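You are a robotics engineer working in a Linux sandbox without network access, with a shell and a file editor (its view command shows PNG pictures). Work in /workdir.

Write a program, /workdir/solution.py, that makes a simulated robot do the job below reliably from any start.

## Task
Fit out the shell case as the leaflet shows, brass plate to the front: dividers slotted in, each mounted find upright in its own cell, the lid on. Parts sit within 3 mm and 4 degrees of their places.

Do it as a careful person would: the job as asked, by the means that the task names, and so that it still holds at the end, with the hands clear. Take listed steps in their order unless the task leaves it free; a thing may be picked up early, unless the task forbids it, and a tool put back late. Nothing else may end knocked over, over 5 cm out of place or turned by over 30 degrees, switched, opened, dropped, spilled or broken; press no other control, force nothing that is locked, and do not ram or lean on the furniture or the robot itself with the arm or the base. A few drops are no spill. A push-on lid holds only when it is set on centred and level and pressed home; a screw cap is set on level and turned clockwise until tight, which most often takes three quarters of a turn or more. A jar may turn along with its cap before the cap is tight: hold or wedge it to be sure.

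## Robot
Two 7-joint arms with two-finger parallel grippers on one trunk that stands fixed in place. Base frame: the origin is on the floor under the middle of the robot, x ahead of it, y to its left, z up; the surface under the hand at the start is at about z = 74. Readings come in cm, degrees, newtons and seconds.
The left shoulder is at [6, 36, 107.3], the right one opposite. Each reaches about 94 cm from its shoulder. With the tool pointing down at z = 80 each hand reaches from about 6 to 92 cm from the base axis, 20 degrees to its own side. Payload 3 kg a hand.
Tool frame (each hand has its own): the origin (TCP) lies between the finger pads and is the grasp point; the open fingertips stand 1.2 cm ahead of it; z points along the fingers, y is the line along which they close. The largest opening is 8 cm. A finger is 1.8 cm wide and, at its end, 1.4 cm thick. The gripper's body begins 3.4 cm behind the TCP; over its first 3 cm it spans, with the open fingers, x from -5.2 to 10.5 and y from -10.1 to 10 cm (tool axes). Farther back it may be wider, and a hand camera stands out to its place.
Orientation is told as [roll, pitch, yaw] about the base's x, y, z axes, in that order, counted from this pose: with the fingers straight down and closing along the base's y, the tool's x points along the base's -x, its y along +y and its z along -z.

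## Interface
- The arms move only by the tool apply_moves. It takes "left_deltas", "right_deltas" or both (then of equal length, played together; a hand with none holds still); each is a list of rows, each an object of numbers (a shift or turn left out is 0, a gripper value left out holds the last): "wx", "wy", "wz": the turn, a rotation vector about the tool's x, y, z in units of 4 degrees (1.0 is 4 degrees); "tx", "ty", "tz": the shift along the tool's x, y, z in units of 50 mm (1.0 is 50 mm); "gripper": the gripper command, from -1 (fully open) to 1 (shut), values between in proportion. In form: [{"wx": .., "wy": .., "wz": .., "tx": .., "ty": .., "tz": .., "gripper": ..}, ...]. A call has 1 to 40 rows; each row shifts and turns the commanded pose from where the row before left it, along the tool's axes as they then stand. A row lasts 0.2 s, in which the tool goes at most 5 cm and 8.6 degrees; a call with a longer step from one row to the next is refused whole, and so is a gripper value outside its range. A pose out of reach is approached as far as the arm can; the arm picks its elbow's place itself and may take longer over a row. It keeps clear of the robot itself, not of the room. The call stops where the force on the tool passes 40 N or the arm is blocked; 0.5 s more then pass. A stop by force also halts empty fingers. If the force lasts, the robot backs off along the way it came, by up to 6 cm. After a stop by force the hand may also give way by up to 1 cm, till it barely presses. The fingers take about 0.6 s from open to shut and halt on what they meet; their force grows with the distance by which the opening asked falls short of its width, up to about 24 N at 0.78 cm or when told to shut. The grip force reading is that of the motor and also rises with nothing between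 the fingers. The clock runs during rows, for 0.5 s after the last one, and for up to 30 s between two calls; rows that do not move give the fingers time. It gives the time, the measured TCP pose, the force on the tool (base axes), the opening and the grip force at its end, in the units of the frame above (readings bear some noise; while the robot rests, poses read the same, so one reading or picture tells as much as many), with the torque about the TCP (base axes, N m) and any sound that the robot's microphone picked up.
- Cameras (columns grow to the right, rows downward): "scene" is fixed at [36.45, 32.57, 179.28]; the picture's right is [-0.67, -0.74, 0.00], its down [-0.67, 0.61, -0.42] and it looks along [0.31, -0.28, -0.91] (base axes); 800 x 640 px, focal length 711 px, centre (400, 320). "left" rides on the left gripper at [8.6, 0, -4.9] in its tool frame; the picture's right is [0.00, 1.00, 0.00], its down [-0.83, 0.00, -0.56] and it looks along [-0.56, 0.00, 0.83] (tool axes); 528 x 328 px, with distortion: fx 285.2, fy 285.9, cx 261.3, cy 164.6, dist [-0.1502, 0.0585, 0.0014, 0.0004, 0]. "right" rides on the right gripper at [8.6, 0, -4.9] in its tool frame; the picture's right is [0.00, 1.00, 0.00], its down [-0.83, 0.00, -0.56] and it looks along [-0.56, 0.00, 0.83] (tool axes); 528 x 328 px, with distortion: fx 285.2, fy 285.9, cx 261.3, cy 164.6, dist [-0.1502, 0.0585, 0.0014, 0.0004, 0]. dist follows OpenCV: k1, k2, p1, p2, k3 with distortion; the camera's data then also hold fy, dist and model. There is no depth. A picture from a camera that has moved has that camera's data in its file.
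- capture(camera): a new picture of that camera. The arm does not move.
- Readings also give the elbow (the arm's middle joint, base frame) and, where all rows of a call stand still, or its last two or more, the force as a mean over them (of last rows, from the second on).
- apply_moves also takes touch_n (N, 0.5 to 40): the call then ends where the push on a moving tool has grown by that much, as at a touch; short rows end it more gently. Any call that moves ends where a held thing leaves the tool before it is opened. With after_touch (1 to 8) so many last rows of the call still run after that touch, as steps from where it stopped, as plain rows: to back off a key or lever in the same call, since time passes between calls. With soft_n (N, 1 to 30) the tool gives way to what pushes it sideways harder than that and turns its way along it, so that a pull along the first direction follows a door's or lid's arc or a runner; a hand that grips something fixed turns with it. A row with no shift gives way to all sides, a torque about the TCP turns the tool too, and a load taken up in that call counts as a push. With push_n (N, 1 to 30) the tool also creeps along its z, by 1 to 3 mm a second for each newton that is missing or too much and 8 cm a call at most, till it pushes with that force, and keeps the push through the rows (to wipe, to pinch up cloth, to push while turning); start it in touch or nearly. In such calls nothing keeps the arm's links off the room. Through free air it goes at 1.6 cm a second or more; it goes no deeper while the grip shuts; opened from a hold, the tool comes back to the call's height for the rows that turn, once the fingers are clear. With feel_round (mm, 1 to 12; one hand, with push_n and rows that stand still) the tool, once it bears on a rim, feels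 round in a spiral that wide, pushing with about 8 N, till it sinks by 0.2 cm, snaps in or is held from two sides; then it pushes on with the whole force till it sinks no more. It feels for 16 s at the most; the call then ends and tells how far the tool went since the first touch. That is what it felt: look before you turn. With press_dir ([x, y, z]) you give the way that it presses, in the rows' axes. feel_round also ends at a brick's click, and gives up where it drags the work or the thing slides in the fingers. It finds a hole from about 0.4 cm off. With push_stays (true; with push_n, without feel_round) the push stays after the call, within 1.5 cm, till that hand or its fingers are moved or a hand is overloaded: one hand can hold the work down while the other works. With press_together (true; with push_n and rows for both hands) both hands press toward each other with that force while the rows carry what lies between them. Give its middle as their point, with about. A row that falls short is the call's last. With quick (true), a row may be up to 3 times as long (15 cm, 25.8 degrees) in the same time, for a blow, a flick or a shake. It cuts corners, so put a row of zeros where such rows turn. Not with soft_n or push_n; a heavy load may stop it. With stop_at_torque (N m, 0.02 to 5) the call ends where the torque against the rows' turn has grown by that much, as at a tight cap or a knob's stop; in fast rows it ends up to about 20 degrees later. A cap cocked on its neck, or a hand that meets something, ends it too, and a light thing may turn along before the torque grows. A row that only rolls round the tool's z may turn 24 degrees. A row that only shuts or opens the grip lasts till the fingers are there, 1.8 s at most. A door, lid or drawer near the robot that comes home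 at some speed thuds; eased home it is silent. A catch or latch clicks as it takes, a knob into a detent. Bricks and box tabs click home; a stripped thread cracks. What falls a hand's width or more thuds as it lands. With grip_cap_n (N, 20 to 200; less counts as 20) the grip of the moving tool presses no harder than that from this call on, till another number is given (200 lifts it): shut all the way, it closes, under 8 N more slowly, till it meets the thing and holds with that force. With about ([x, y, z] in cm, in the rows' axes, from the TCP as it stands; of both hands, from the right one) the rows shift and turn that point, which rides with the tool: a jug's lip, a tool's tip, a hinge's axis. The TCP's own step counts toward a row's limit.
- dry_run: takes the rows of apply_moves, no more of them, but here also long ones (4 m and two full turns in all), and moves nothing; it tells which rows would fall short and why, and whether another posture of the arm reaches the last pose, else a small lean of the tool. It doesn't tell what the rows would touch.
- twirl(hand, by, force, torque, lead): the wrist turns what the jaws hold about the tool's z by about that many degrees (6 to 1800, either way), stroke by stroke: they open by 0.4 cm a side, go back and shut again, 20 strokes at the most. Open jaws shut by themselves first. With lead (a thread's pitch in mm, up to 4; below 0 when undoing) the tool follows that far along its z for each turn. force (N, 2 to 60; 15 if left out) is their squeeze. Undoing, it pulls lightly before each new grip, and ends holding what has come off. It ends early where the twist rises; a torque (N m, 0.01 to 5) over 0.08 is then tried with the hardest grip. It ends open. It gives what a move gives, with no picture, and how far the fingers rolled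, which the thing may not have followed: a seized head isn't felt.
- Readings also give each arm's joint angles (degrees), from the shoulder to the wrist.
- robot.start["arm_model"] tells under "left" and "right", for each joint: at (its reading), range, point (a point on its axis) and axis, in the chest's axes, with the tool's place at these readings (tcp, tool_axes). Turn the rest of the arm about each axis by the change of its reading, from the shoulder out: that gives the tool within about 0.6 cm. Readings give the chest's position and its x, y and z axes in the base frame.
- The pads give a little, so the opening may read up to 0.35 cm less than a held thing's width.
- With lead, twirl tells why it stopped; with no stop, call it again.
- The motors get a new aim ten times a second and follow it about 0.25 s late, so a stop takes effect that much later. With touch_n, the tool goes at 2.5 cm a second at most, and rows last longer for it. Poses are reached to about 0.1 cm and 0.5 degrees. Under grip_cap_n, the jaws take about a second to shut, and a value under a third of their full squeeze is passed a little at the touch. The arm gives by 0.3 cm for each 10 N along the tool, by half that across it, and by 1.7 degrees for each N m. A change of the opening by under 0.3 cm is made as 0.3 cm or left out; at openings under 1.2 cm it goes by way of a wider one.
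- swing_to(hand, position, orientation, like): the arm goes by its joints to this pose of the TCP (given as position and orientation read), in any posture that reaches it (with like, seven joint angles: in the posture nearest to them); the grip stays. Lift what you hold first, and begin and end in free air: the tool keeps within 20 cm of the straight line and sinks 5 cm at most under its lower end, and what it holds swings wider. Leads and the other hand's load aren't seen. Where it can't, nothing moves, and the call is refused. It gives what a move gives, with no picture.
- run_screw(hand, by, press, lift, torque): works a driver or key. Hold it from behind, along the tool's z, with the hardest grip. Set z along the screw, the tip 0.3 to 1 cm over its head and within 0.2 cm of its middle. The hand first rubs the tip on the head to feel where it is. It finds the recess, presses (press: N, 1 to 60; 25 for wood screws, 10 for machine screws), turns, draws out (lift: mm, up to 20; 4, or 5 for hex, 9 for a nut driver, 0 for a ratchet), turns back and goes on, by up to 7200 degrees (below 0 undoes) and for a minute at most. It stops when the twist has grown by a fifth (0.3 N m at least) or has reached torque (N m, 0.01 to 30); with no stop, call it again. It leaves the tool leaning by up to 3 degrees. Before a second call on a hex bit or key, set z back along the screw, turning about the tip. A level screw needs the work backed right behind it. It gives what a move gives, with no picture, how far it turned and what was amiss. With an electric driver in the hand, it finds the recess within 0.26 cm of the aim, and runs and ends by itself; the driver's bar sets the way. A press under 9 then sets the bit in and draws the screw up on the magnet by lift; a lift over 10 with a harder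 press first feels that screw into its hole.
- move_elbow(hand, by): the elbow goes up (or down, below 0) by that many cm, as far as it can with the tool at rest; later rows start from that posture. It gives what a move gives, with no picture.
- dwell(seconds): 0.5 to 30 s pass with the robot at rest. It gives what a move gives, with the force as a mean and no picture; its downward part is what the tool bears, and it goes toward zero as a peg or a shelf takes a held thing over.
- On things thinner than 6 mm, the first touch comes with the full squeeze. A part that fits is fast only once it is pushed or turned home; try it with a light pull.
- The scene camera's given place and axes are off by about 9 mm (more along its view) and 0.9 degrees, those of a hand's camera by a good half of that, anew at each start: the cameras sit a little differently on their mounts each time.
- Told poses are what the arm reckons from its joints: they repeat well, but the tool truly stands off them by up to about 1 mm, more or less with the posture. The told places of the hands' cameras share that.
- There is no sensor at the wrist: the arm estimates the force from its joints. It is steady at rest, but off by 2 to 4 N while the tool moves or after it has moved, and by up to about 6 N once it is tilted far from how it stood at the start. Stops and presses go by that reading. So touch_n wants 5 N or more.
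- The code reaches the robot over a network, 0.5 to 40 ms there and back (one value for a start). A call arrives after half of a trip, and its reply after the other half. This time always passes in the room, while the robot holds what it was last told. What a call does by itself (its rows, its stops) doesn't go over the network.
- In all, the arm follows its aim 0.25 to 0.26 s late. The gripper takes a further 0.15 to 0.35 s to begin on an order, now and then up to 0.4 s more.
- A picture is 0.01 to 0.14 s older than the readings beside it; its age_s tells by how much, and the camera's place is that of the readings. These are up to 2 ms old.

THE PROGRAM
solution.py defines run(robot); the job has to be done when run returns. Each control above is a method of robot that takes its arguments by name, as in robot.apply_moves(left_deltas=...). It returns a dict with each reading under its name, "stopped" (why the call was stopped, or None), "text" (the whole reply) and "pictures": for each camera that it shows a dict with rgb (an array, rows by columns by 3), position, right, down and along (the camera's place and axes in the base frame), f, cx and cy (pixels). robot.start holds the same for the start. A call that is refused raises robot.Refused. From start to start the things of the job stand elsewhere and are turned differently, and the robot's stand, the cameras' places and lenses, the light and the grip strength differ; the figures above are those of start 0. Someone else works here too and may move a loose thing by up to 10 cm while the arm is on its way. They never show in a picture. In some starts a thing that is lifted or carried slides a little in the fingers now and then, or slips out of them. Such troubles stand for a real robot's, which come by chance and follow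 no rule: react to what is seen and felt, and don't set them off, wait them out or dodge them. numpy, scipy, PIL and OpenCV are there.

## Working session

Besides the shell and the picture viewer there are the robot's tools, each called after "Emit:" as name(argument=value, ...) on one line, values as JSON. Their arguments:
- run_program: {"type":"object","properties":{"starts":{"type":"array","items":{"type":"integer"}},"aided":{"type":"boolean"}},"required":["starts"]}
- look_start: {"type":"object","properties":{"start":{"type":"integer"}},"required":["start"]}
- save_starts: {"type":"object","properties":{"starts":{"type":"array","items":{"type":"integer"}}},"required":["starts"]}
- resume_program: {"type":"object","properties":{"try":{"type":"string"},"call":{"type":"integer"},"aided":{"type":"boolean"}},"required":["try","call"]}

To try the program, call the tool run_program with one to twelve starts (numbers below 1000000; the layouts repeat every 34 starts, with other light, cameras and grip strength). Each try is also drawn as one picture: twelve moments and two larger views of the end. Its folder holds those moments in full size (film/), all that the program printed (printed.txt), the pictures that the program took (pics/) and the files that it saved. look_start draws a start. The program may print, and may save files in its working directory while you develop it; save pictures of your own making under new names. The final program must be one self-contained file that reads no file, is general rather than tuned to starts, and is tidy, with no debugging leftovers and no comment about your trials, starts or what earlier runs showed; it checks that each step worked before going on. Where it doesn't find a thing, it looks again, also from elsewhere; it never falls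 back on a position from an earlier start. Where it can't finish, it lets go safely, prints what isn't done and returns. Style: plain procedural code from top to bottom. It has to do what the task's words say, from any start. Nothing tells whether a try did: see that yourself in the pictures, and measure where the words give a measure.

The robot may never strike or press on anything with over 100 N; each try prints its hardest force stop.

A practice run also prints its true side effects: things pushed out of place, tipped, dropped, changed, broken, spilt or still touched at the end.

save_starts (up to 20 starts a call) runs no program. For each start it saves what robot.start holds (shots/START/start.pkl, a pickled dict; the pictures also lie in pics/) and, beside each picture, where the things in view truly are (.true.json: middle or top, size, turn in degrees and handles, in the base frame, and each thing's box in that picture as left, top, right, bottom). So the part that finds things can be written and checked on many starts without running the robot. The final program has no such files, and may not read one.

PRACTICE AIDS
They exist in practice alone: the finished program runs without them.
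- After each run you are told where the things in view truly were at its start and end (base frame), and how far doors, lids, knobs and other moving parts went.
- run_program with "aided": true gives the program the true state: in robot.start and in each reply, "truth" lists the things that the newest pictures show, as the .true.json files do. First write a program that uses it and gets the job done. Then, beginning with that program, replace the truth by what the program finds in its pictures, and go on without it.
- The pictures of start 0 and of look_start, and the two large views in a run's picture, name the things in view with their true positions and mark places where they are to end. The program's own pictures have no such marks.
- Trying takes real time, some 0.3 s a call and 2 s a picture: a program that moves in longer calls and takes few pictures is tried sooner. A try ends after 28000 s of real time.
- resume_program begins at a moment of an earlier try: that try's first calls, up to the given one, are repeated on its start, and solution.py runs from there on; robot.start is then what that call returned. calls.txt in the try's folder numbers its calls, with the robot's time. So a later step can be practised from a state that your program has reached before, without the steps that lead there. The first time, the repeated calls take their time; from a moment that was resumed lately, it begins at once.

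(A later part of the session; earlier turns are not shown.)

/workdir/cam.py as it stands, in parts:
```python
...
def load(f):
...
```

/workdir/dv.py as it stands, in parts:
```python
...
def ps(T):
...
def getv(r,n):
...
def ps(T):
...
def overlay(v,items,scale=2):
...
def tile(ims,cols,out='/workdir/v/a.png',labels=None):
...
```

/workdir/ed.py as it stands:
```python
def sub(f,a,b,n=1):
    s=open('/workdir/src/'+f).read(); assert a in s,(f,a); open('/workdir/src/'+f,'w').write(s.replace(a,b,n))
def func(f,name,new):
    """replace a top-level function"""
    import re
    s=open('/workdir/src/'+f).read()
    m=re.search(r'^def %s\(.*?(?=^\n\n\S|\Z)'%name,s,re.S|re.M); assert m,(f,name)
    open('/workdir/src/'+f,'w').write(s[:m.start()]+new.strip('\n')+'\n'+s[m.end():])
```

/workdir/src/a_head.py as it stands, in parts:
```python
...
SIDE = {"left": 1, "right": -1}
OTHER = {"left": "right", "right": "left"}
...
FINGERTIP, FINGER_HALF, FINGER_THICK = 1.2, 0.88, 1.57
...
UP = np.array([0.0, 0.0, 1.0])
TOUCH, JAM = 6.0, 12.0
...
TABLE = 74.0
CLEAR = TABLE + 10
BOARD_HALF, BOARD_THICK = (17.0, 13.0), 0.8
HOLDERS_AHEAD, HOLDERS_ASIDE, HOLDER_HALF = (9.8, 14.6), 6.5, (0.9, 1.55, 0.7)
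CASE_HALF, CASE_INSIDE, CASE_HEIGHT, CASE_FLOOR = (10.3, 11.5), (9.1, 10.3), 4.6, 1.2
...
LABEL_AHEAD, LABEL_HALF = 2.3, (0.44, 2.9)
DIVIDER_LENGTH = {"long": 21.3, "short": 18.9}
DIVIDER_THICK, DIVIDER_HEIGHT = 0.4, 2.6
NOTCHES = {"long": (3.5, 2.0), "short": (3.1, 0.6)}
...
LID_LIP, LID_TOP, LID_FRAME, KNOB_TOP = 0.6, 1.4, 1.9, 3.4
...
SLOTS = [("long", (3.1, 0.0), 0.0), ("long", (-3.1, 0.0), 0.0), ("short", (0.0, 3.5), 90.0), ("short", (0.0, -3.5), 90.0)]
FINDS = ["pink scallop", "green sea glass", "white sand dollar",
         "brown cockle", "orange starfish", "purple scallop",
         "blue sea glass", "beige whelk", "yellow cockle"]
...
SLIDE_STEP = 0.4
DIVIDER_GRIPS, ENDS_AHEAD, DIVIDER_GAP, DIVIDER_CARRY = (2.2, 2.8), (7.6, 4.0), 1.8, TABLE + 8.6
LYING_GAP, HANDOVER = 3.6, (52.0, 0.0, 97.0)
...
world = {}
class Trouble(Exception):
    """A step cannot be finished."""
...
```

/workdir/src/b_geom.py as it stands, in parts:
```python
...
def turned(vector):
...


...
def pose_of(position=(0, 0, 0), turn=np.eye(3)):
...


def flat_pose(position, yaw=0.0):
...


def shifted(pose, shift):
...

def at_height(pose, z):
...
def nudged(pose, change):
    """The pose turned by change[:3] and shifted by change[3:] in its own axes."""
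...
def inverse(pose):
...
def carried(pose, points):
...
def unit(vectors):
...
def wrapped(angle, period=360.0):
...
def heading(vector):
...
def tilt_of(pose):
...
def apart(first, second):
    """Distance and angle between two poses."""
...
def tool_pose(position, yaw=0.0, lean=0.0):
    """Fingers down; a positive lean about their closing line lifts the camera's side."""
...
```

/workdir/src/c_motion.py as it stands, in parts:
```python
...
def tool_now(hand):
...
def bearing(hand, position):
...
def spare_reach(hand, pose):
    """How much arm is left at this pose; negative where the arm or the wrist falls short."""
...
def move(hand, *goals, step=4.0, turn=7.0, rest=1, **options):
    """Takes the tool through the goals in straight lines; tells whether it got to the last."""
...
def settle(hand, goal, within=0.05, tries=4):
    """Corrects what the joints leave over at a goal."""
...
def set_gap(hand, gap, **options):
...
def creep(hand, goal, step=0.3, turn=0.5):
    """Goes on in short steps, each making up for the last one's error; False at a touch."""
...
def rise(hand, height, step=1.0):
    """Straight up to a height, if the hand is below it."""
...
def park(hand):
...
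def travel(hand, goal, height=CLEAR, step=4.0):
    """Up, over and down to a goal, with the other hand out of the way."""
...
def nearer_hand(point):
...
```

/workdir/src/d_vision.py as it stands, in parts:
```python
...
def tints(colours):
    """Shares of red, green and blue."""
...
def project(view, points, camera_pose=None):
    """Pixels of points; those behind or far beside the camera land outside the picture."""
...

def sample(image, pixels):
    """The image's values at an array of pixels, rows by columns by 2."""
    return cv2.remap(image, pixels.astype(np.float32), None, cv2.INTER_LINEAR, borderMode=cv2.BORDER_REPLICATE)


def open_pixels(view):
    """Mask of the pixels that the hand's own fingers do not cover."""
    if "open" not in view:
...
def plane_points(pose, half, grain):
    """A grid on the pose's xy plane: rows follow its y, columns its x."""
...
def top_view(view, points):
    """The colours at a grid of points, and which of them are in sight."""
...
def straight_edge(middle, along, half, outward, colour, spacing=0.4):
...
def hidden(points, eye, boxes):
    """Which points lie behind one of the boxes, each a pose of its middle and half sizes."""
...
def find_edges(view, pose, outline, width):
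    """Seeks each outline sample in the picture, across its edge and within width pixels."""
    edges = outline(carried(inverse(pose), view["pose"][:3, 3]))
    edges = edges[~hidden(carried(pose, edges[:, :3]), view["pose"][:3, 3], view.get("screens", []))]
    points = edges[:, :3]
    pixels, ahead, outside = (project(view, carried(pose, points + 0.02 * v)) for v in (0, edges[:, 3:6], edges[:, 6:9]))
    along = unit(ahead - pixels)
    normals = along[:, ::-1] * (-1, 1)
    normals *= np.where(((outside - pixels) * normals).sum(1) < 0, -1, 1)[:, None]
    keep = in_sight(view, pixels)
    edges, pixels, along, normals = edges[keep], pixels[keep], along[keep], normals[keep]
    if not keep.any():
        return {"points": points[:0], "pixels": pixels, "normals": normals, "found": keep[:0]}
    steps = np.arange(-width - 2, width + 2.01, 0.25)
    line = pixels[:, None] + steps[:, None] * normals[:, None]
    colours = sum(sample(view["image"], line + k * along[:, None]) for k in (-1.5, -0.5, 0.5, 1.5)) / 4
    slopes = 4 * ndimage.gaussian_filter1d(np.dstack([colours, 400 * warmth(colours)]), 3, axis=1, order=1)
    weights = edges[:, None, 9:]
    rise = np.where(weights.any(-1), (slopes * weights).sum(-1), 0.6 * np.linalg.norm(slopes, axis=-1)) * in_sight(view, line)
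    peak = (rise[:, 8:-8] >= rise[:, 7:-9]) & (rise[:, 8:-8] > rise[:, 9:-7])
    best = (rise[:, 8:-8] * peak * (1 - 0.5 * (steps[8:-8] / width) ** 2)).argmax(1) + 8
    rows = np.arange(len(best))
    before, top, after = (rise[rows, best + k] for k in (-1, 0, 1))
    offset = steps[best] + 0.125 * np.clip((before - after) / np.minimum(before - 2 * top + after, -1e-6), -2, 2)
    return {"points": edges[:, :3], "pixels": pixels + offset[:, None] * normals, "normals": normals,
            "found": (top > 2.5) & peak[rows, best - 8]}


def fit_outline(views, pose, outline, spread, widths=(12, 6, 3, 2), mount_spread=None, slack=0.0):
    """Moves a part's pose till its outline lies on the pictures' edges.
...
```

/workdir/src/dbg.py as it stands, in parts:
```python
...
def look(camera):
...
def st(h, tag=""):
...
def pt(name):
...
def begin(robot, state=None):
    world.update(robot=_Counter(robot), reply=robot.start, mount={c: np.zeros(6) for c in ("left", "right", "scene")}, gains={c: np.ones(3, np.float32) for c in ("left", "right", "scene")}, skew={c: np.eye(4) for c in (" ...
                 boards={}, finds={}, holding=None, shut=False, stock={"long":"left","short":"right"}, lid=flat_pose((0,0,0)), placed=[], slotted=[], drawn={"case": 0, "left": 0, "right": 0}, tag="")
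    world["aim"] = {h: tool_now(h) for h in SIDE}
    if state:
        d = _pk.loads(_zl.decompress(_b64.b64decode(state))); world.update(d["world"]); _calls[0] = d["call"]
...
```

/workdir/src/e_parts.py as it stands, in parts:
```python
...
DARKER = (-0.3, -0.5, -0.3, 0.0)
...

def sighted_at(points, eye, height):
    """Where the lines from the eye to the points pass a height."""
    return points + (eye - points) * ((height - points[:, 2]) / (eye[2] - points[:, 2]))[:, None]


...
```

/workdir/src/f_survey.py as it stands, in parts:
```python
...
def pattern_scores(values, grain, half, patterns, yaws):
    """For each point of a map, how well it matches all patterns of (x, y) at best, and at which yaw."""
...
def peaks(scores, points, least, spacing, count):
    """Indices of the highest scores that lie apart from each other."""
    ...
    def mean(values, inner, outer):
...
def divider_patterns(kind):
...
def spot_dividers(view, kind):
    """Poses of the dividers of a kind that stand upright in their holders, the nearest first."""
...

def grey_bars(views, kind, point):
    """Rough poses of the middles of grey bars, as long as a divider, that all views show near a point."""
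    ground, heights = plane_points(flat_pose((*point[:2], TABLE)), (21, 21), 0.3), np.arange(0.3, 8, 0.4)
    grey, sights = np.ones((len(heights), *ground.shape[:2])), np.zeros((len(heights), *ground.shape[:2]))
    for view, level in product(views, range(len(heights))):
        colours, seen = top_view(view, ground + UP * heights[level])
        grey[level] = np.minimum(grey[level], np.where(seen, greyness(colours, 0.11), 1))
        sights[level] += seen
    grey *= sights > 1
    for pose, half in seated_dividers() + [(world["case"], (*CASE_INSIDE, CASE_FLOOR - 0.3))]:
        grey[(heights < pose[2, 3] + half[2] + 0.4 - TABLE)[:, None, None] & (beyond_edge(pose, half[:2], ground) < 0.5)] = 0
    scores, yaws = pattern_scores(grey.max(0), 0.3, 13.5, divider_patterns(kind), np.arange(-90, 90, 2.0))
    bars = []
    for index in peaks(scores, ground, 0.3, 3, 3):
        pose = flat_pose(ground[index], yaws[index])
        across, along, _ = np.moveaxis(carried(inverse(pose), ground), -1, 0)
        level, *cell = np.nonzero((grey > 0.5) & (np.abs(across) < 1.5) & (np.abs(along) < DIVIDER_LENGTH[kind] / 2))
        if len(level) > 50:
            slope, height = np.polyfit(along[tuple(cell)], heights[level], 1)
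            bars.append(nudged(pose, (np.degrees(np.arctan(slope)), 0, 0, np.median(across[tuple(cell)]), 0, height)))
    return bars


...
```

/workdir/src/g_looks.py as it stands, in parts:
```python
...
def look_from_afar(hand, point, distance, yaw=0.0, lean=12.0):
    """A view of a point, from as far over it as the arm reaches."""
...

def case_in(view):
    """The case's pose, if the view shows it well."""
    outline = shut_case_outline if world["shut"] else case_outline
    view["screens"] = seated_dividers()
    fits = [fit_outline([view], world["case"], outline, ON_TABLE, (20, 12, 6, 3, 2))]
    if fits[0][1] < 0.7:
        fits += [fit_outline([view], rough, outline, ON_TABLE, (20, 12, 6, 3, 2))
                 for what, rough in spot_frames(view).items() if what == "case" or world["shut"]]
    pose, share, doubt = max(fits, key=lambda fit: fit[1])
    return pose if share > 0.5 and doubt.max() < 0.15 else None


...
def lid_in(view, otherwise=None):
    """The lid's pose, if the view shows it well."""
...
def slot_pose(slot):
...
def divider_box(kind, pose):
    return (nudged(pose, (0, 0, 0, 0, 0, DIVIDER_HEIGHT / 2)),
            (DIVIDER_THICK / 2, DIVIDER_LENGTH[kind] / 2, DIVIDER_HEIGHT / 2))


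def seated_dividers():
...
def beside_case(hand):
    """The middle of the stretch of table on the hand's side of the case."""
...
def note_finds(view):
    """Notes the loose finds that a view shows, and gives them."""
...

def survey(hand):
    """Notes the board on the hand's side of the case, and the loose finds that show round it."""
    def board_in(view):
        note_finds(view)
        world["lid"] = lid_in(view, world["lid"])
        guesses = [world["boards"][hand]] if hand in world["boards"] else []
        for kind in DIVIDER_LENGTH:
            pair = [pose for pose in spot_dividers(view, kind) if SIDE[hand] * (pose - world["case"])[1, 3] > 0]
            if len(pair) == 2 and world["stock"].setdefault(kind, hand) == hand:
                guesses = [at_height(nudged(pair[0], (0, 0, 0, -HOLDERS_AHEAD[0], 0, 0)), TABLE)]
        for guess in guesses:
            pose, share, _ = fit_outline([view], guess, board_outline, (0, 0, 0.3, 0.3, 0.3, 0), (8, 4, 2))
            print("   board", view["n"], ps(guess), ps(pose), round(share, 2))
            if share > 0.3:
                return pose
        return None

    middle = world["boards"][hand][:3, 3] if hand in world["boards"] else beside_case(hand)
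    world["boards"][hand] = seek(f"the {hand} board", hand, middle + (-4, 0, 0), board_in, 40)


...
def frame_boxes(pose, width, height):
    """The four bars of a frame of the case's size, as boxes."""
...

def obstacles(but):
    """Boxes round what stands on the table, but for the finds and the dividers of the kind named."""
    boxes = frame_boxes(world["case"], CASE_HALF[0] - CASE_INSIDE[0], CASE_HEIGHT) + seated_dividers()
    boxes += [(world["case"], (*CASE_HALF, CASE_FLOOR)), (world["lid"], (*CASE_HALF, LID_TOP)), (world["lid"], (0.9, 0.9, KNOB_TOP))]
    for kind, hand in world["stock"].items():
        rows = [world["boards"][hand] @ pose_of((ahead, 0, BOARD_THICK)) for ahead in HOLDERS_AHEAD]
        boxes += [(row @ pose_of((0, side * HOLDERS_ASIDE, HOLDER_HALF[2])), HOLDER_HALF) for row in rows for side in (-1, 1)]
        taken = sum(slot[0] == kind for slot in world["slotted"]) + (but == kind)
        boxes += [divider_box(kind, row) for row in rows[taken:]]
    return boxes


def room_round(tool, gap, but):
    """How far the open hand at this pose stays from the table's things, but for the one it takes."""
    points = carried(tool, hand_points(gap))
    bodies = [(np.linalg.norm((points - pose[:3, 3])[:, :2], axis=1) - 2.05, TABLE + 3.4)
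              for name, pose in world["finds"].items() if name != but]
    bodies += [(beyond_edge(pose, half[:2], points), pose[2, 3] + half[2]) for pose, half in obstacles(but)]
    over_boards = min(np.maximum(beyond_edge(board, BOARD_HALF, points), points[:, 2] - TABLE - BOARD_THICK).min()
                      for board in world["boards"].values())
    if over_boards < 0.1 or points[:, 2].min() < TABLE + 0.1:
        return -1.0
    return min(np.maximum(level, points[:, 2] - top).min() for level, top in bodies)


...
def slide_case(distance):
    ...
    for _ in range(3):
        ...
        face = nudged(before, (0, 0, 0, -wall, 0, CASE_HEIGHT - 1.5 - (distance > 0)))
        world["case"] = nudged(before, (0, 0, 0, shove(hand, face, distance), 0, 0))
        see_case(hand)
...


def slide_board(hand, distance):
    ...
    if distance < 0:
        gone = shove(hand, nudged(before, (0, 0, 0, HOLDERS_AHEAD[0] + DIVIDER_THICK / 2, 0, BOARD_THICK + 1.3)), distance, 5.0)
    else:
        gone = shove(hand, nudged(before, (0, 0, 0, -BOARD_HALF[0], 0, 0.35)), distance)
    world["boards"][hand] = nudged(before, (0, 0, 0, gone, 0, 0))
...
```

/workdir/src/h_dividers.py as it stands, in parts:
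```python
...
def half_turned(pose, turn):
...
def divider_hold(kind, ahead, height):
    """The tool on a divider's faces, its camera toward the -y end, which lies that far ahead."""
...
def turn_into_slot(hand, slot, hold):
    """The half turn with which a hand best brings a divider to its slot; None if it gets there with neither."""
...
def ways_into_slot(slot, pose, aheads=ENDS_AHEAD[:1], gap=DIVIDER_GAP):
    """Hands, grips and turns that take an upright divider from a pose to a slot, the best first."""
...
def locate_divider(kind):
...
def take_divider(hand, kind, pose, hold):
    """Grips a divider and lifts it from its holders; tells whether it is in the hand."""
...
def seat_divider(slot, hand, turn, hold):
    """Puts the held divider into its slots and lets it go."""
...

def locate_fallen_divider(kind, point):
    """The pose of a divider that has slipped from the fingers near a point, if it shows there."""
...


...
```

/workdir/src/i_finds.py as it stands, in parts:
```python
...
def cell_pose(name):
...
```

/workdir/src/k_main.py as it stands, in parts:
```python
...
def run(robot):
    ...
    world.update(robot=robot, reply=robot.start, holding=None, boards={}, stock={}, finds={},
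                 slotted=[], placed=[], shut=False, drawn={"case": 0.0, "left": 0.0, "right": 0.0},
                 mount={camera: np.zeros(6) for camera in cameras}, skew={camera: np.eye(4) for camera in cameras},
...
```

View /workdir/v/a.png

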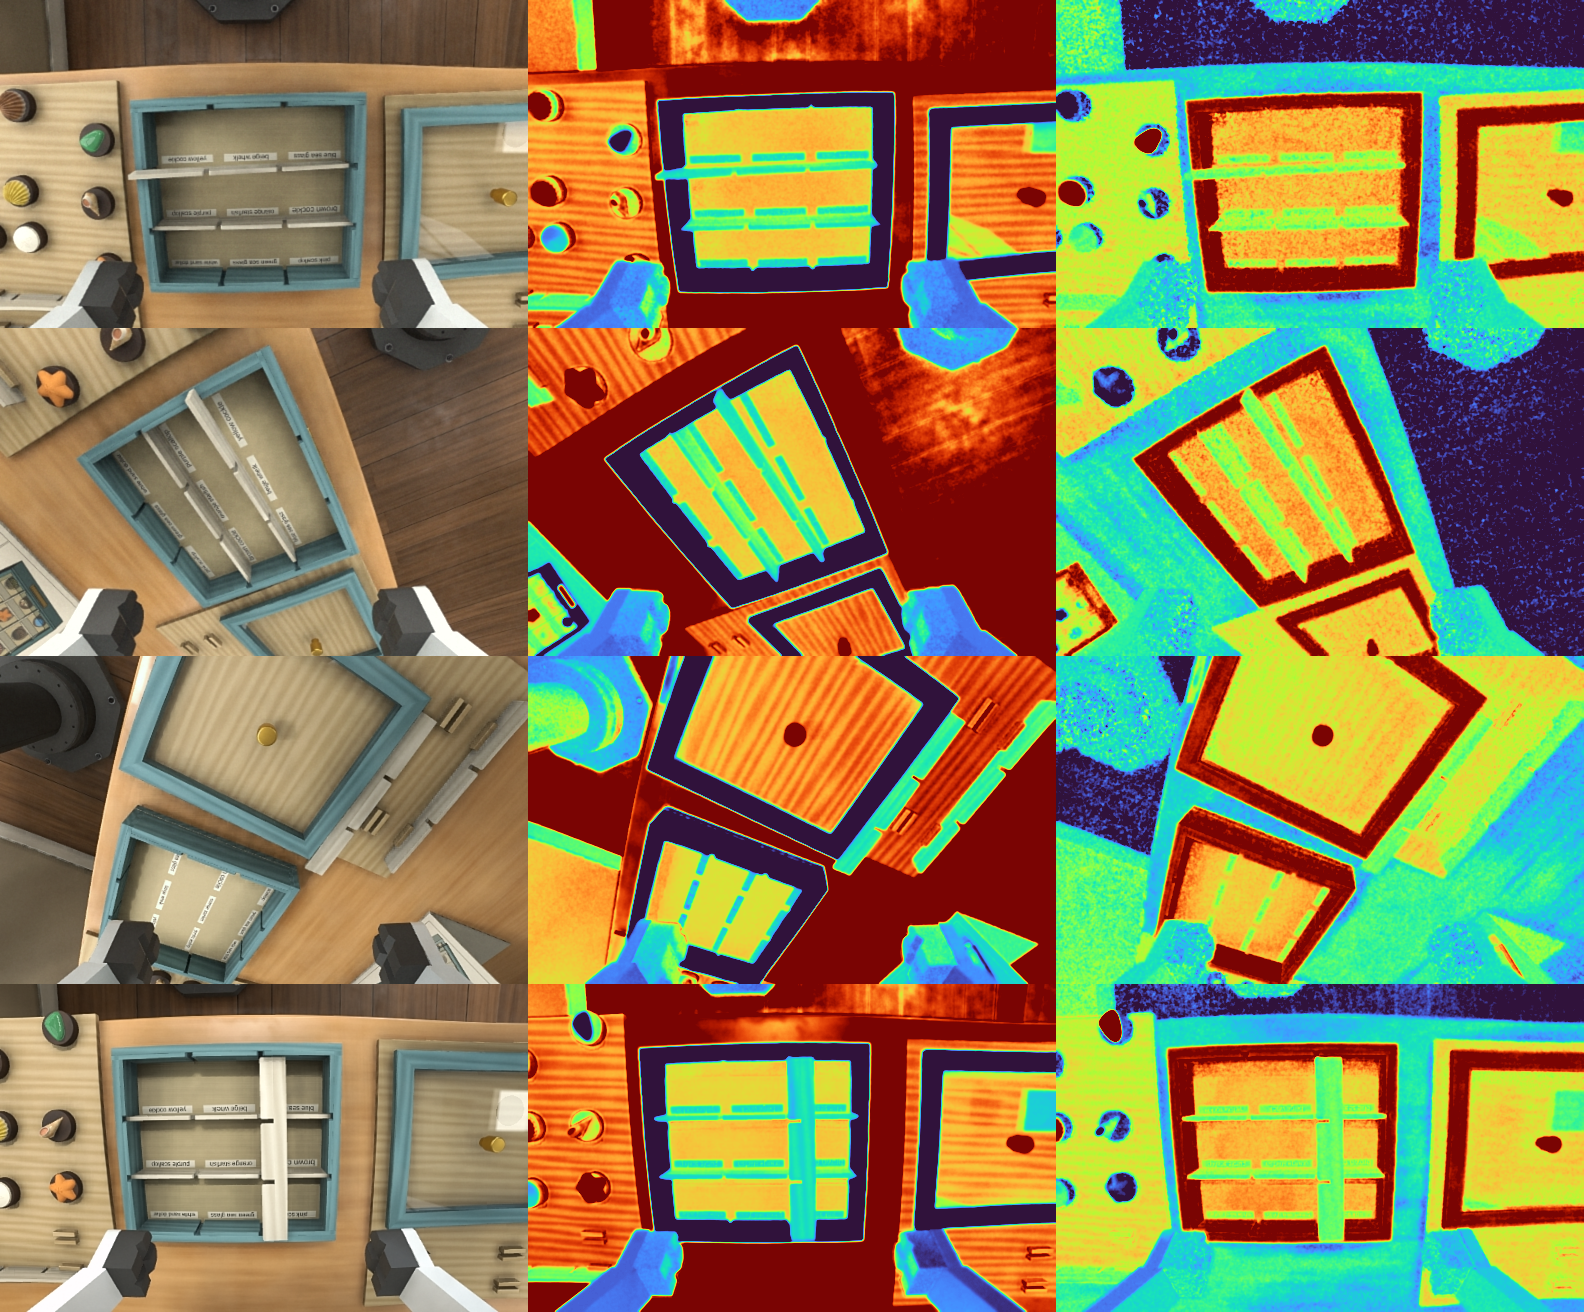

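```bash
cd /workdir && python3 - <<'E'
from ed import *
s=open('src/f_survey.py').read()
s=s[:s.index('\n\n\ndef grey_bars')].rstrip('\n')+'''


def grey_view(view, grey_boxes, screens):
    """The view bright where it shows a divider's grey, and blind to the boxes round other grey things."""
    red, green, blue = np.moveaxis(tints(cv2.GaussianBlur(view["image"], (0, 0), 0.7)), -1, 0)
    grey = np.min([(0.1 - red + blue) / 0.02, (red - blue) / 0.02, (0.028 - green + (red + blue) / 2) / 0.008], 0)
    mask = open_pixels(view).copy()
    for pose, half in grey_boxes:
        pixels = project(view, carried(pose, np.array(list(product((-1, 1), repeat=3))) * np.add(half, 0.12)))
        cv2.fillConvexPoly(mask, cv2.convexHull(pixels.round().astype(np.int32)), 0)
    return dict(view, image=np.dstack([50 + 50 * np.clip(grey, -1, 1)] * 3), open=mask, screens=screens)


def grey_votes(views, points):
    """For a grid of points, how many of the grey views show grey there and how many something else."""
    votes = np.zeros((2, *points.shape[:2]))
    for view in views:
        colours, seen = top_view(view, points)
        seen &= ~hidden(points.reshape(-1, 3), view["pose"][:3, 3], view["screens"]).reshape(seen.shape)
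        votes += seen * np.array([colours[..., 0] / 100, 1 - colours[..., 0] / 100])
    return votes


def grey_bars(views, kind, point):
    """Rough poses of the middles of grey bars, as long as a divider, that the grey views show near a point."""
    ground, heights = plane_points(flat_pose((*point[:2], TABLE)), (21, 21), 0.3), np.arange(0.2, 8, 0.4)
    votes = np.array([grey_votes(views, ground + UP * height) for height in heights])
    grey = np.clip(votes[:, 0] / 2 - 2 * votes[:, 1], 0, 1.5)
    scores, yaws = pattern_scores(np.minimum(grey.max(0), 1) ** 2, 0.3, 13.5, divider_patterns(kind), np.arange(-90, 90, 2.0))
    bars = []
    for index in peaks(scores, ground, 0.25, 3, 3):
        pose = flat_pose(ground[index], yaws[index])
        across, along, _ = np.moveaxis(carried(inverse(pose), ground), -1, 0)
        level, *cell = np.nonzero((grey > 0.7) & (np.abs(across) < 1.5) & (np.abs(along) < DIVIDER_LENGTH[kind] / 2))
        if len(level) > 50:
            slope, height = np.polyfit(along[tuple(cell)], heights[level], 1)
            bars.append(nudged(pose, (np.degrees(np.arctan(slope)), 0, 0, np.median(across[tuple(cell)]), 0, height)))
    return bars


def notch_contrast(views, kind, pose):
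    """How much the places where a divider has its notches differ from its face beside them."""
    aside, height = NOTCHES[kind]
    contrast = 0.0
    for view, side in product(views, (-1, 1)):
        eye = unit(carried(inverse(pose), view["pose"][:3, 3]))
        face = pose @ pose_of((np.sign(eye[0]) * DIVIDER_THICK / 2, side * aside, height), turned((90, 0, 0)) @ turned((0, 90, 0)))
        colours, seen = top_view(view, plane_points(face, (1.2, 0.3), 0.1))
        line = np.log(colours + 4).mean(0)
        contrast += seen.all() * abs(eye[0]) * np.linalg.norm(line - np.median(line, 0), axis=1)[8:-8].max()
    return contrast


def spot_fallen_divider(views, kind, point, guesses=()):
    """The pose of a divider that stands, lies or leans anywhere near a point, if the views show one."""
    half = np.array([DIVIDER_THICK, DIVIDER_LENGTH[kind], DIVIDER_HEIGHT]) / 2
    greys = [grey_view(view, grey_things(kind), obstacles(kind)) for view in views]
    guesses = [*guesses] + [nudged(bar, (0, roll, 0, 0, 0, 0)) for bar in grey_bars(greys, kind, point) for roll in range(0, 180, 30)]
    fits = []
    for guess in guesses:
        middle, share, _ = fit_outline(greys, guess, lambda eye: slab_outline(eye, half), (2, 12, 2, 1, 1, 1), (12, 8, 5, 3, 2))
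        grey, other = grey_votes(greys, plane_points(nudged(middle, (0, 90, 0, 0, 0, 0)), half[:0:-1] - 0.2, 0.2)).mean((1, 2))
        fits.append((share * min(grey, 1) + (grey - 3 * other) / 3, middle))
        print("   bar", ps(guess), ps(middle), "share %.2f grey %.2f other %.2f" % (share, grey, other))
    score, middle = max(fits, key=lambda fit: fit[0], default=(0, None))
    if score < 0.8:
        return None
    poses = [nudged(middle, (0, flip, 0, 0, 0, 0)) @ pose_of(-UP * half[2]) for flip in (0, 180)]
    print("   score %.2f" % score, ["%.2f" % notch_contrast(views, kind, pose) for pose in poses])
    return max(poses, key=lambda pose: notch_contrast(views, kind, pose) + 2 * pose[2, 2])
'''
open('src/f_survey.py','w').write(s)
sub('e_parts.py','''def sighted_at(''','''def slab_outline(eye, half):
    """The silhouette of a bright box round the origin, from whichever side it is seen."""
    edges = []
    for k, first, second in product(range(3), (-1, 1), (-1, 1)):
        along, one, other = np.roll(np.eye(3), -k, 0) * np.array([[1], [first], [second]])
        if (eye @ one > half @ np.abs(one)) != (eye @ other > half @ np.abs(other)):
            edges.append(straight_edge((one + other) * half, along, half[k] - 0.12, one + other, DARKER, 0.3))
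    return np.vstack(edges)


def sighted_at(''')
func('g_looks.py','obstacles','''
def holder_rows(kind):
    return [world["boards"][world["stock"][kind]] @ pose_of((ahead, 0, BOARD_THICK)) for ahead in HOLDERS_AHEAD]


def standing_dividers(but):
    """Boxes round the dividers in the case and in their holders, but for the next one of the kind named."""
    return seated_dividers() + [divider_box(kind, row) for kind in world["stock"]
                                for row in holder_rows(kind)[world["taken"][kind] + (kind == but):]]


def obstacles(but=None):
    """Boxes round what stands on the table, but for the finds and the next divider of the kind named."""
    boxes = frame_boxes(world["case"], CASE_HALF[0] - CASE_INSIDE[0], CASE_HEIGHT) + standing_dividers(but)
    boxes += [(world["case"], (*CASE_HALF, CASE_FLOOR)), (world["lid"], (*CASE_HALF, LID_TOP)), (world["lid"], (0.9, 0.9, KNOB_TOP))]
    return boxes + [(row @ pose_of((0, side * HOLDERS_ASIDE, HOLDER_HALF[2])), HOLDER_HALF)
                    for kind in world["stock"] for row in holder_rows(kind) for side in (-1, 1)]


def grey_things():
    """Boxes round what has a divider's grey and a known place."""
    return standing_dividers(None) + [(cell_pose(name) @ pose_of((LABEL_AHEAD, 0, 0)), (*LABEL_HALF, 0)) for name in FINDS]
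''')
sub('f_survey.py','grey_view(view, grey_things(kind), obstacles(kind))','grey_view(view, grey_things(), obstacles())')
sub('d_vision.py','''    pixels, ahead, outside = (project''','''    pixels, ahead, outside = (project''')
func('d_vision.py','sample','''
def sample(image, pixels):
    """The image's values at an array of pixels, rows by columns by 2."""
    if not pixels.size:
        return np.zeros(pixels.shape[:2] + image.shape[2:], np.float32)
    return cv2.remap(image, pixels.astype(np.float32), None, cv2.INTER_LINEAR, borderMode=cv2.BORDER_REPLICATE)
''')
sub('e_parts.py','''def slab_outline''','''def slab_outline''')
E
cat > t28.py <<'E'
from dv import *
import time,io,contextlib
cases=pickle.load(open(sys.argv[1],'rb'))
ims=[]
for i,(d,n,kind,T) in enumerate(cases):
    if len(sys.argv)>2 and str(i) not in sys.argv[2:]: continue
    views=[getv(d,n+k) for k in range(3)]
    if 'taken' not in world: world['taken']={k:sum(s[0]==k for s in world['slotted'])+(k==kind) for k in DIVIDER_LENGTH}
    v=views[1]; ray=v['pose'][:3,2]; point=v['pose'][:3,3]+ray*(TABLE+2-v['pose'][2,3])/ray[2]
    t0=time.time(); buf=io.StringIO()
    with contextlib.redirect_stdout(buf if len(sys.argv)==2 else sys.stdout):
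        p=spot_fallen_divider(views,kind,point,[slot_pose(SLOTS[len(world['slotted'])])@pose_of(UP*1.3)])
    if p is None: print(i,d,n,'NONE',[t['centre'] for t in T]); continue
    m=p@pose_of(UP*1.3); t=min(T,key=lambda t:np.linalg.norm(t['centre']-m[:3,3]))
    print(i,d[-7:],n,'err',m[:3,3]-t['centre'],'tilt %.0f/%d'%(tilt_of(m),t['tilt']),'dir %.1f pitch %.1f'%(heading(m[:3,1]),np.degrees(np.arcsin(m[2,1]))),'T yaw',t['yaw'],buf.getvalue().splitlines()[-1:] ,'%.0fs'%(time.time()-t0))
    half=np.array([DIVIDER_THICK, DIVIDER_LENGTH[kind], DIVIDER_HEIGHT])/2
    for v in views:
        g=grey_view(v,grey_things(),obstacles()); im=overlay(g,[(m,lambda e:slab_outline(e,half))],1)
        im[g['open']<0.5]=(90,40,40); ims.append(im)
tile(ims[:12],3)
E
python3 t28.py fallen_cases.pkl
```

```text
0 start15 44 err [ 0.05 -0.15  0.28] tilt 85/90 dir 1.1 pitch 3.6 T yaw -179.0 ["   score 1.45 ['0.09', '11.20']"] 4s
1 start17 30 err [ 0.01 -0.29  0.16] tilt 7/0 dir 90.0 pitch -0.0 T yaw -90.0 ["   score 1.93 ['1.44', '0.20']"] 4s
2 start18 28 err [0.19 0.08 0.05] tilt 96/90 dir 88.8 pitch 1.5 T yaw -92.0 ["   score 1.74 ['7.30', '0.14']"] 4s
3 start19 27 err [-0.18  0.22  0.62] tilt 85/90 dir 90.6 pitch 1.6 T yaw -90.0 ["   score 1.58 ['5.32', '0.05']"] 4s
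4 start19 30 err [-0.    0.05  0.25] tilt 104/90 dir 90.2 pitch 0.2 T yaw -90.0 ["   score 1.94 ['12.77', '0.09']"] 4s
5 start19 39 err [0.09 0.02 0.38] tilt 73/91 dir 98.7 pitch 9.4 T yaw -81.0 ["   score 1.52 ['0.08', '6.81']"] 4s
6 start19 52 err [-0.11  0.1   0.44] tilt 9/10 dir 91.2 pitch -7.6 T yaw -89.0 ["   score 1.94 ['0.99', '0.09']"] 4s
7 start20 31 err [-0.3  -0.16  0.63] tilt 108/91 dir 91.8 pitch 11.2 T yaw -87.0 ["   score 1.36 ['0.03', '5.69']"] 4s
8 start20 34 err [ 0.17 -1.    2.09] tilt 90/90 dir 91.5 pitch 9.0 T yaw -89.0 ["   score 1.44 ['0.08', '2.59']"] 4s
9 start21 34 err [-0.16  0.03  0.68] tilt 89/90 dir 89.5 pitch -3.4 T yaw -90.0 ["   score 1.82 ['6.61', '0.06']"] 4s
10 start22 41 err [-0.04  0.29  0.3 ] tilt 105/112 dir 90.2 pitch 0.0 T yaw -90.0 ["   score 1.78 ['0.04', '8.40']"] 4s
11 start22 44 err [0.03 0.2  0.16] tilt 86/90 dir 90.1 pitch -0.1 T yaw -90.0 ["   score 1.95 ['0.05', '7.06']"] 4s
12 start23 31 err [0.03 0.02 0.04] tilt 82/73 dir 113.9 pitch 9.2 T yaw 114.0 ["   score 1.49 ['0.03', '5.26']"] 4s
```

```bash
cd /workdir && python3 - <<'E'
from ed import *
s=open('src/h_dividers.py').read()
s=s[:s.index('def locate_fallen_divider')]+'''def locate_loose_divider(slot, point):
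    """The pose of a divider that has left the fingers near a point, be it in its slot or not."""
    near = [np.array([*point[:2], TABLE + 2]) + offset for offset in ((0, 0, 0), (-5, 8, 0), (5, -8, 0))]
    for target in near + table_places(point):
        hand = nearer_hand(target)
        views = [look_from_afar(hand, target, 30, bearing(hand, target) / 3 + yaw, lean) for yaw, lean in ((-40, -4), (0, 28), (40, -4))]
        note_finds(views[1])
        world["lid"] = lid_in(views[1], world["lid"])
        world["case"] = case_in(views[1], world["case"])
        pose = spot_loose_divider(views, slot, target)
        print("FALLEN", views[0]["n"], None if pose is None else ps(pose @ pose_of(UP * 1.3))); pt(slot[0])
        if pose is not None:
            return pose
    raise Trouble(f"a {slot[0]} divider is nowhere to be seen")


def grip_fallen(hand, tool, gap, width):
    """Comes down along the tool's axis, grips something that wide and lifts it; tells whether it did."""
    set_gap(hand, gap)
    above = tool @ pose_of(-3.5 * UP)
    travel(hand, above, CLEAR + 2)
    settle(hand, above)
    creep(hand, tool, step=0.35)
    st(hand, "at fallen %.2f" % apart(tool_now(hand), tool)[0])
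    if apart(tool_now(hand), tool)[0] < 0.5 and abs(set_gap(hand, 0) - width) < 0.3:
        st(hand, "gripped")
        rise(hand, tool[2, 3] + 3, step=0.4)
        rise(hand, CLEAR + 2)
        return True
    st(hand, "missed")
    set_gap(hand, gap)
    move(hand, above, step=0.5)
    return False


def ways_to_hand_over(slot, pose):
    """For a lying divider: a hand that takes it by its edges, and how the other hand then gets it by its faces."""
    kind = slot[0]
    ways = []
    for giver, flip, from_end, camera in product(SIDE, (0, 180), (0.7, 1.3, 2.2, 3.5, 4.5, 5.7), (1, -1)):
        lying = half_turned(pose, flip)
        down, ahead = np.array([-np.sign(lying[2, 0]), 0, 0]), np.array([0, camera, 0])
        grip = pose_of((0, DIVIDER_LENGTH[kind] / 2 - from_end, DIVIDER_HEIGHT / 2) + down * (DIVIDER_THICK / 2 + 0.15 - FINGERTIP),
                       np.array([ahead, np.cross(down, ahead), down]).T)
        hold = divider_hold(kind, next(each for each in ENDS_AHEAD if DIVIDER_LENGTH[kind] - from_end - each > 9), DIVIDER_GRIPS[0])
        meeting = min((pose_of(HANDOVER, turned((45 * SIDE[giver], 0, 0)) @ turned(UP * yaw)) for yaw in (90, -90)),
                      key=lambda each: (each @ grip)[2, 2])
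        turn = turn_into_slot(OTHER[giver], slot, hold)
        if turn is not None and spare_reach(giver, lying @ grip) > 0.4:
            room = room_round(shifted(lying @ grip, 0.45 * UP), LYING_GAP)
            if room > 0.03:
                ways.append((min(room, 0.25) + 0.03 * camera - abs(from_end - 2) / 50, giver, lying, grip, meeting, hold, turn))
    return sorted(ways, key=lambda way: -way[0])


def hand_over(giver, grip, meeting, hold):
    """The other hand takes the divider over in the air; tells whether it has it."""
    taker = OTHER[giver]
    gives, takes = meeting @ grip, meeting @ hold
    rise(giver, HANDOVER[2] - 4, step=3)
    move(giver, gives, step=3, turn=5, rest=3)
    settle(giver, gives)
    set_gap(taker, 3.0)
    move(taker, takes @ pose_of(-9 * UP), takes @ pose_of(-3 * UP), step=3, rest=3)
    settle(taker, takes @ pose_of(-3 * UP))
    st(giver, "giver %.2f %.2f" % apart(tool_now(giver), gives)); look(taker)
    taken = creep(taker, takes, step=0.5) and 0.2 < set_gap(taker, 0) < 0.6
    st(taker, "taker %.2f %.2f" % apart(tool_now(taker), takes))
    leaver, world["holding"] = (giver, taker) if taken else (taker, giver)
    set_gap(leaver, 4.5)
    move(leaver, world["aim"][leaver] @ pose_of(-8 * UP), step=1.5)
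    park(leaver)
    return taken


def squared_up(pose):
    """The upright or lying pose by which a loose divider is gripped, and by how much it leans off that."""
    roll = np.degrees(np.arctan2(pose[2, 0], pose[2, 2]))
    lean = roll if abs(roll) < 40 else roll - 90 * np.sign(roll)
    rest = lean if abs(lean) < 13 else lean - 12 * np.sign(lean)
    middle = pose_of(UP * DIVIDER_HEIGHT / 2)
    return nudged(pose @ middle, (0, rest, 0, 0, 0, 0)) @ inverse(middle), abs(rest)


def ways_for_loose(slot, pose):
    """The ways to take a loose divider for which the fingers have room."""
    level, lean = squared_up(pose)
    if tilt_of(level) > 45:
        return ways_to_hand_over(slot, level)
    gap = DIVIDER_GAP + np.radians(lean) * DIVIDER_HEIGHT
    return [(*way, gap) for way in ways_into_slot(slot, level, ENDS_AHEAD, gap) if room_round(way[2] @ way[3], gap) > 0]


def take_loose_divider(kind, way):
    """Picks up a divider however it rests; gives the hand, its turn and its hold, or None if that failed."""
    if tilt_of(way[2]) <= 45:
        _, hand, pose, hold, turn, gap = way
        return (hand, turn, hold) if grip_fallen(hand, pose @ hold, gap, DIVIDER_THICK) else None
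    _, giver, pose, grip, meeting, hold, turn = way
    if not grip_fallen(giver, pose @ grip, LYING_GAP, DIVIDER_HEIGHT):
        return None
    if not any(hand_over(giver, grip, meeting, hold) for _ in range(2)):
        raise Trouble(f"a {kind} divider cannot be handed over")
    return OTHER[giver], turn, hold


def shift_divider(kind, pose, attempt):
    """Slides a divider that the fingers cannot take: nearer if it is out of reach, or else along its length."""
    middle = pose @ pose_of(UP * DIVIDER_HEIGHT / 2)
    level = flat_pose(middle[:3, 3] - 0.1 * UP, wrapped(heading(middle[:3, 1]) - 90, 180))
    hand, end = nearer_hand(level[:3, 3]), DIVIDER_LENGTH[kind] / 2
    before = world["boards"][hand]

    def room(side):
        return min(room_round(level @ tool_pose((0, y, FINGERTIP + 0.4)), 0) for y in (-side * (end + 2.3), side * (end + 2.5)))

    if spare_reach(hand, level @ tool_pose((0, 0, FINGERTIP))) < 0.5:
        shove(hand, level @ pose_of((DIVIDER_HEIGHT / 2, 0, 0)), (-3, 0, 0))
    else:
        side = max((-SIDE[hand], SIDE[hand])[::(-1) ** (attempt // 3)], key=lambda side: min(room(side), 0.1))
        shove(hand, level @ pose_of((0, -side * end, 0)), (0, 4.5 * side, 0), 0.1)
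    survey(hand)
    world["drawn"][hand] += (before - world["boards"][hand])[0, 3]


def take_stock_divider(slot, attempt):
    """Takes a divider from its holders; gives the hand, its turn and its hold, or None if that failed."""
    ways = ways_into_slot(slot, locate_divider(slot[0]))
    if not ways:
        raise Trouble(f"a {slot[0]} divider is out of reach")
    merit, hand, pose, hold, turn = ways[attempt // 2 % len(ways)]
    print("divider", slot, hand, "merit %.2f" % merit, ps(pose), hold[2, 3], turn)
    return (hand, turn, hold) if take_divider(hand, slot[0], pose, hold) else None


def sits_in_slot(slot, pose):
    ends = [(0, side * DIVIDER_LENGTH[slot[0]] / 2, DIVIDER_HEIGHT / 2) for side in (-1, 1)]
    seen = carried(inverse(slot_pose(slot)) @ pose, ends)
    return np.all(np.abs(seen[seen[:, 1].argsort()] - ends) < (0.4, 1.0, 0.5)) and tilt_of(pose) < 30


def slot_divider(slot):
    """Fits a divider into a slot; one that was dropped goes first, if the fingers can get at it."""
    kind, loose = slot[0], world["loose"][slot[0]]
    for attempt in range(14):
        pose, ways = None, []
        if loose:
            pose = locate_loose_divider(slot, loose.pop())
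            if sits_in_slot(slot, pose):
                world["slotted"].append(slot); print("RESULT divider", ps(inverse(slot_pose(slot)) @ pose))
                return
            loose.append(pose[:3, 3])
            ways = ways_for_loose(slot, pose); print("   ways", [float(round(way[0], 2)) for way in ways[:6]], "tilt %.0f" % tilt_of(pose))
        if not ways and world["taken"][kind] == len(HOLDERS_AHEAD):
            shift_divider(kind, pose, attempt)
            continue
        try:
            held = take_loose_divider(kind, ways[attempt // 3 % len(ways)]) if ways else take_stock_divider(slot, attempt)
            if held is None:
                continue
            seat_divider(slot, *held)
            left_at = slot_pose(slot)
        except Slipped as slip:
            left_at = slip.args[0] @ pose_of((-2, 0, 0))
        if ways:
            loose.pop()
        else:
            world["taken"][kind] += 1
        loose.append(left_at[:3, 3])
    raise Trouble(f"a {kind} divider does not go into its slots")
'''
open('src/h_dividers.py','w').write(s)
func('f_survey.py','spot_fallen_divider','''
def fit_grey_slab(greys, half, guess, spread, widths):
    """Fits a box to the grey views; gives how well it then explains them, and the pose of its middle."""
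    middle, share, _ = fit_outline(greys, guess, lambda eye: slab_outline(eye, half), spread, widths)
    grey, other = grey_votes(greys, plane_points(nudged(middle, (0, 90, 0, 0, 0, 0)), half[:0:-1] - 0.2, 0.2)).mean((1, 2))
    print("   bar", ps(guess), ps(middle), "share %.2f grey %.2f other %.2f" % (share, grey, other))
    return share * min(grey, 1) + (grey - 3 * other) / 3, middle


def spot_loose_divider(views, slot, point):
    """The pose of a divider that sits in a slot, or stands, lies or leans near a point, if the views show one."""
    kind = slot[0]
    seated, half = divider_box(kind, slot_pose(slot))
    greys = [grey_view(view, grey_things(), obstacles()) for view in views]
    fits = [fit_grey_slab(greys, half, seated, (0.1, 0.3, 0.1, 0.05, 0.1, 0.05), (3, 2))]
    if fits[0][0] < 1.3:
        fits += [fit_grey_slab(greys, half, nudged(bar, (0, roll, 0, 0, 0, 0)), (2, 12, 2, 1, 1, 1), (12, 8, 5, 3, 2))
                 for bar in grey_bars(greys, kind, point) for roll in range(0, 180, 30)]
    score, middle = max(fits, key=lambda fit: fit[0])
    poses = [nudged(middle, (0, flip, 0, 0, 0, 0)) @ pose_of(-UP * half[2]) for flip in (0, 180)]
    print("   score %.2f slot %.2f" % (score, fits[0][0]), ["%.2f" % notch_contrast(views, kind, pose) for pose in poses])
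    return max(poses, key=lambda pose: notch_contrast(views, kind, pose) + 4 * pose[2, 2]) if score > 0.8 else None
''')
sub('g_looks.py','''            (DIVIDER_THICK / 2, DIVIDER_LENGTH[kind] / 2, DIVIDER_HEIGHT / 2))''','''            np.array([DIVIDER_THICK, DIVIDER_LENGTH[kind], DIVIDER_HEIGHT]) / 2)''')
func('g_looks.py','seek','''
def table_places(point):
    """Places from which all of the work area is seen, the nearest to a point first."""
    return sorted((np.array([x, y, TABLE]) for x in (60, 80) for y in (-48, -24, -1, 24, 48)),
                  key=lambda place: np.linalg.norm(place - point))


def seek(what, hand, point, spot, distance=34.0):
    """Looks at a point, then round it, then all over the table, till spot(view) finds something."""
    near = [(hand, point + offset) for offset in ((0, 0, 0), (-6, 7, 0), (4, -7, 0))]
    for camera, place in near + [(nearer_hand(place), place) for place in table_places(point)]:
        found = spot(look_from_afar(camera, place, distance))
        if found is not None:
            return found
    raise Trouble(f"{what} is nowhere to be seen")
''')
sub('g_looks.py','def case_in(view):','def case_in(view, otherwise=None):')
sub('g_looks.py','return pose if share > 0.5 and doubt.max() < 0.15 else None','return pose if share > 0.5 and doubt.max() < 0.15 else otherwise')
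sub('g_looks.py','def room_round(tool, gap, but):','def room_round(tool, gap, but=None):')
func('g_looks.py','survey','''
def survey(hand):
    """Notes the board on the hand's side of the case, and the loose finds that show round it."""
    def board_in(view):
        note_finds(view)
        world["lid"] = lid_in(view, world["lid"])
        known = [world["boards"][hand]] if hand in world["boards"] else []
        guesses = [nudged(pose, (0, 0, 0, -back, 0, 0)) for pose in known for back in range(4)]
        for kind in DIVIDER_LENGTH:
            pair = [pose for pose in spot_dividers(view, kind) if SIDE[hand] * (pose - world["case"])[1, 3] > 0]
            if len(pair) == 2 and world["stock"].setdefault(kind, hand) == hand and not world["taken"][kind]:
                guesses = [at_height(nudged(pair[0], (0, 0, 0, -HOLDERS_AHEAD[0], 0, 0)), TABLE)]
        fits = [fit_outline([view], guess, board_outline, (0, 0, 0.3, 0.3, 0.3, 0), (8, 4, 2)) for guess in guesses]
        pose, share, _ = max(fits, key=lambda fit: fit[1], default=(None, 0, None))
        if fits: print("   board", view["n"], ps(guesses[0]), ps(pose), [float(round(fit[1], 2)) for fit in fits])
        return pose if share > 0.3 else None

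    middle = world["boards"][hand][:3, 3] if hand in world["boards"] else beside_case(hand)
    world["boards"][hand] = seek(f"the {hand} board", hand, middle + (-4, 0, 0), board_in, 40)
''')
func('g_looks.py','shove','''
def shove(hand, face, shift, gap=7.0):
    """Slides a thing along the x or y axis of a pose on its face, where the fingertips bear; tells how far."""
    way = face[:3, :3] @ unit(np.array(shift, float))
    back = 0.8 + (FINGER_HALF if shift[0] else gap / 2 + FINGER_THICK)
    for lean in np.arange(0, -25, -1.0):
        start = shifted(face @ tool_pose((0, 0, 0), 0, lean) @ pose_of((0, 0, -FINGERTIP)), -back * way)
        end = shifted(start, (np.linalg.norm(shift) + 0.8) * way)
        if min(spare_reach(hand, pose) for pose in (start, end)) > 0.7:
            break
    set_gap(hand, gap)
    gone = 0.0
    if travel(hand, at_height(start, CLEAR - 2)) and move(hand, shifted(start, UP), step=0.5, touch_n=TOUCH):
        if not creep(hand, start, step=0.5):
            move(hand, shifted(world["aim"][hand], 0.1 * UP))
    if apart(tool_now(hand), start)[0] < 0.5:
        move(hand, shifted(world["aim"][hand], (end - start)[:3, 3]), step=SLIDE_STEP, touch_n=25)
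        st(hand, "shoved")
        gone = max((tool_now(hand) - start)[:3, 3] @ way - 0.8, 0)
        move(hand, shifted(world["aim"][hand], -0.8 * way), step=0.4)
    rise(hand, CLEAR)
    return gone
''')
sub('g_looks.py','nudged(before, (0, 0, 0, shove(hand, face, distance), 0, 0))','nudged(before, (0, 0, 0, np.sign(distance) * shove(hand, face, (distance, 0, 0)), 0, 0))')
sub('g_looks.py','gone = shove(hand, nudged(before, (0, 0, 0, HOLDERS_AHEAD[0] + DIVIDER_THICK / 2, 0, BOARD_THICK + 1.3)), distance, 5.0)','gone = -shove(hand, before @ pose_of((HOLDERS_AHEAD[0] + DIVIDER_THICK / 2, 0, BOARD_THICK + 1.3)), (distance, 0, 0), 5.0)')
sub('g_looks.py','gone = shove(hand, nudged(before, (0, 0, 0, -BOARD_HALF[0], 0, 0.35)), distance)','gone = shove(hand, before @ pose_of((-BOARD_HALF[0], 0, 0.35)), (distance, 0, 0))')
sub('k_main.py','''                 slotted=[], placed=[]''','''                 taken={kind: 0 for kind in DIVIDER_LENGTH}, loose={kind: [] for kind in DIVIDER_LENGTH},
                 slotted=[], placed=[]''')
sub('dbg.py','placed=[], slotted=[],','placed=[], slotted=[], taken={"long":0,"short":0}, loose={"long":[],"short":[]},')
E
grep -n "taken" src/dbg.py | head -3; sed -i 's/p=spot_fallen_divider(views,kind,point,.*$/p=spot_loose_divider(views,SLOTS[len(world["slotted"])],point)/' t28.py; python3 t28.py fallen_cases.pkl 2>&1 | cut -c1-170
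```

```text
40:                 boards={}, finds={}, holding=None, shut=False, stock={"long":"left","short":"right"}, lid=flat_pose((0,0,0)), placed=[], slotted=[], taken={"long":0,"short":0}, loose={"long":[],"short":[]}, drawn={"case": 0, "left": 0, "right": 0}, tag="")
0 start15 44 err [ 0.05 -0.15  0.28] tilt 85/90 dir 1.1 pitch 3.6 T yaw -179.0 ["   score 1.45 slot 0.41 ['0.09', '11.20']"] 4s
1 start17 30 err [ 0.18 -0.    0.04] tilt 0/0 dir 90.1 pitch 0.0 T yaw -90.0 ["   score 1.49 slot 1.49 ['1.11', '0.26']"] 0s
2 start18 28 err [0.19 0.08 0.05] tilt 96/90 dir 88.8 pitch 1.5 T yaw -92.0 ["   score 1.74 slot -0.89 ['7.30', '0.14']"] 4s
3 start19 27 err [-0.18  0.22  0.62] tilt 85/90 dir 90.6 pitch 1.6 T yaw -90.0 ["   score 1.58 slot -0.89 ['5.32', '0.05']"] 4s
4 start19 30 err [-0.    0.05  0.25] tilt 104/90 dir 90.2 pitch 0.2 T yaw -90.0 ["   score 1.94 slot -1.33 ['12.77', '0.09']"] 4s
5 start19 39 err [0.09 0.02 0.38] tilt 73/91 dir 98.7 pitch 9.4 T yaw -81.0 ["   score 1.52 slot -0.81 ['0.08', '6.81']"] 4s
6 start19 52 err [-0.1   0.12  0.43] tilt 9/10 dir 91.0 pitch -8.3 T yaw -89.0 ["   score 1.94 slot 1.30 ['1.00', '0.09']"] 4s
7 start20 31 err [-0.3  -0.16  0.63] tilt 108/91 dir 91.8 pitch 11.2 T yaw -87.0 ["   score 1.36 slot -1.17 ['0.03', '5.69']"] 4s
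8 start20 34 err [ 0.17 -1.    2.09] tilt 90/90 dir 91.5 pitch 9.0 T yaw -89.0 ["   score 1.44 slot -1.66 ['0.08', '2.59']"] 4s
9 start21 34 err [-0.16  0.03  0.68] tilt 89/90 dir 89.5 pitch -3.4 T yaw -90.0 ["   score 1.82 slot -1.54 ['6.61', '0.06']"] 4s
10 start22 41 err [-0.04  0.29  0.3 ] tilt 105/112 dir 90.2 pitch 0.0 T yaw -90.0 ["   score 1.78 slot -0.10 ['0.04', '8.40']"] 4s
11 start22 44 err [0.03 0.2  0.16] tilt 86/90 dir 90.1 pitch -0.1 T yaw -90.0 ["   score 1.95 slot -0.09 ['0.05', '7.06']"] 4s
12 start23 31 err [0.03 0.02 0.04] tilt 82/73 dir 113.9 pitch 9.2 T yaw 114.0 ["   score 1.49 slot -0.93 ['0.03', '5.26']"] 3s
```

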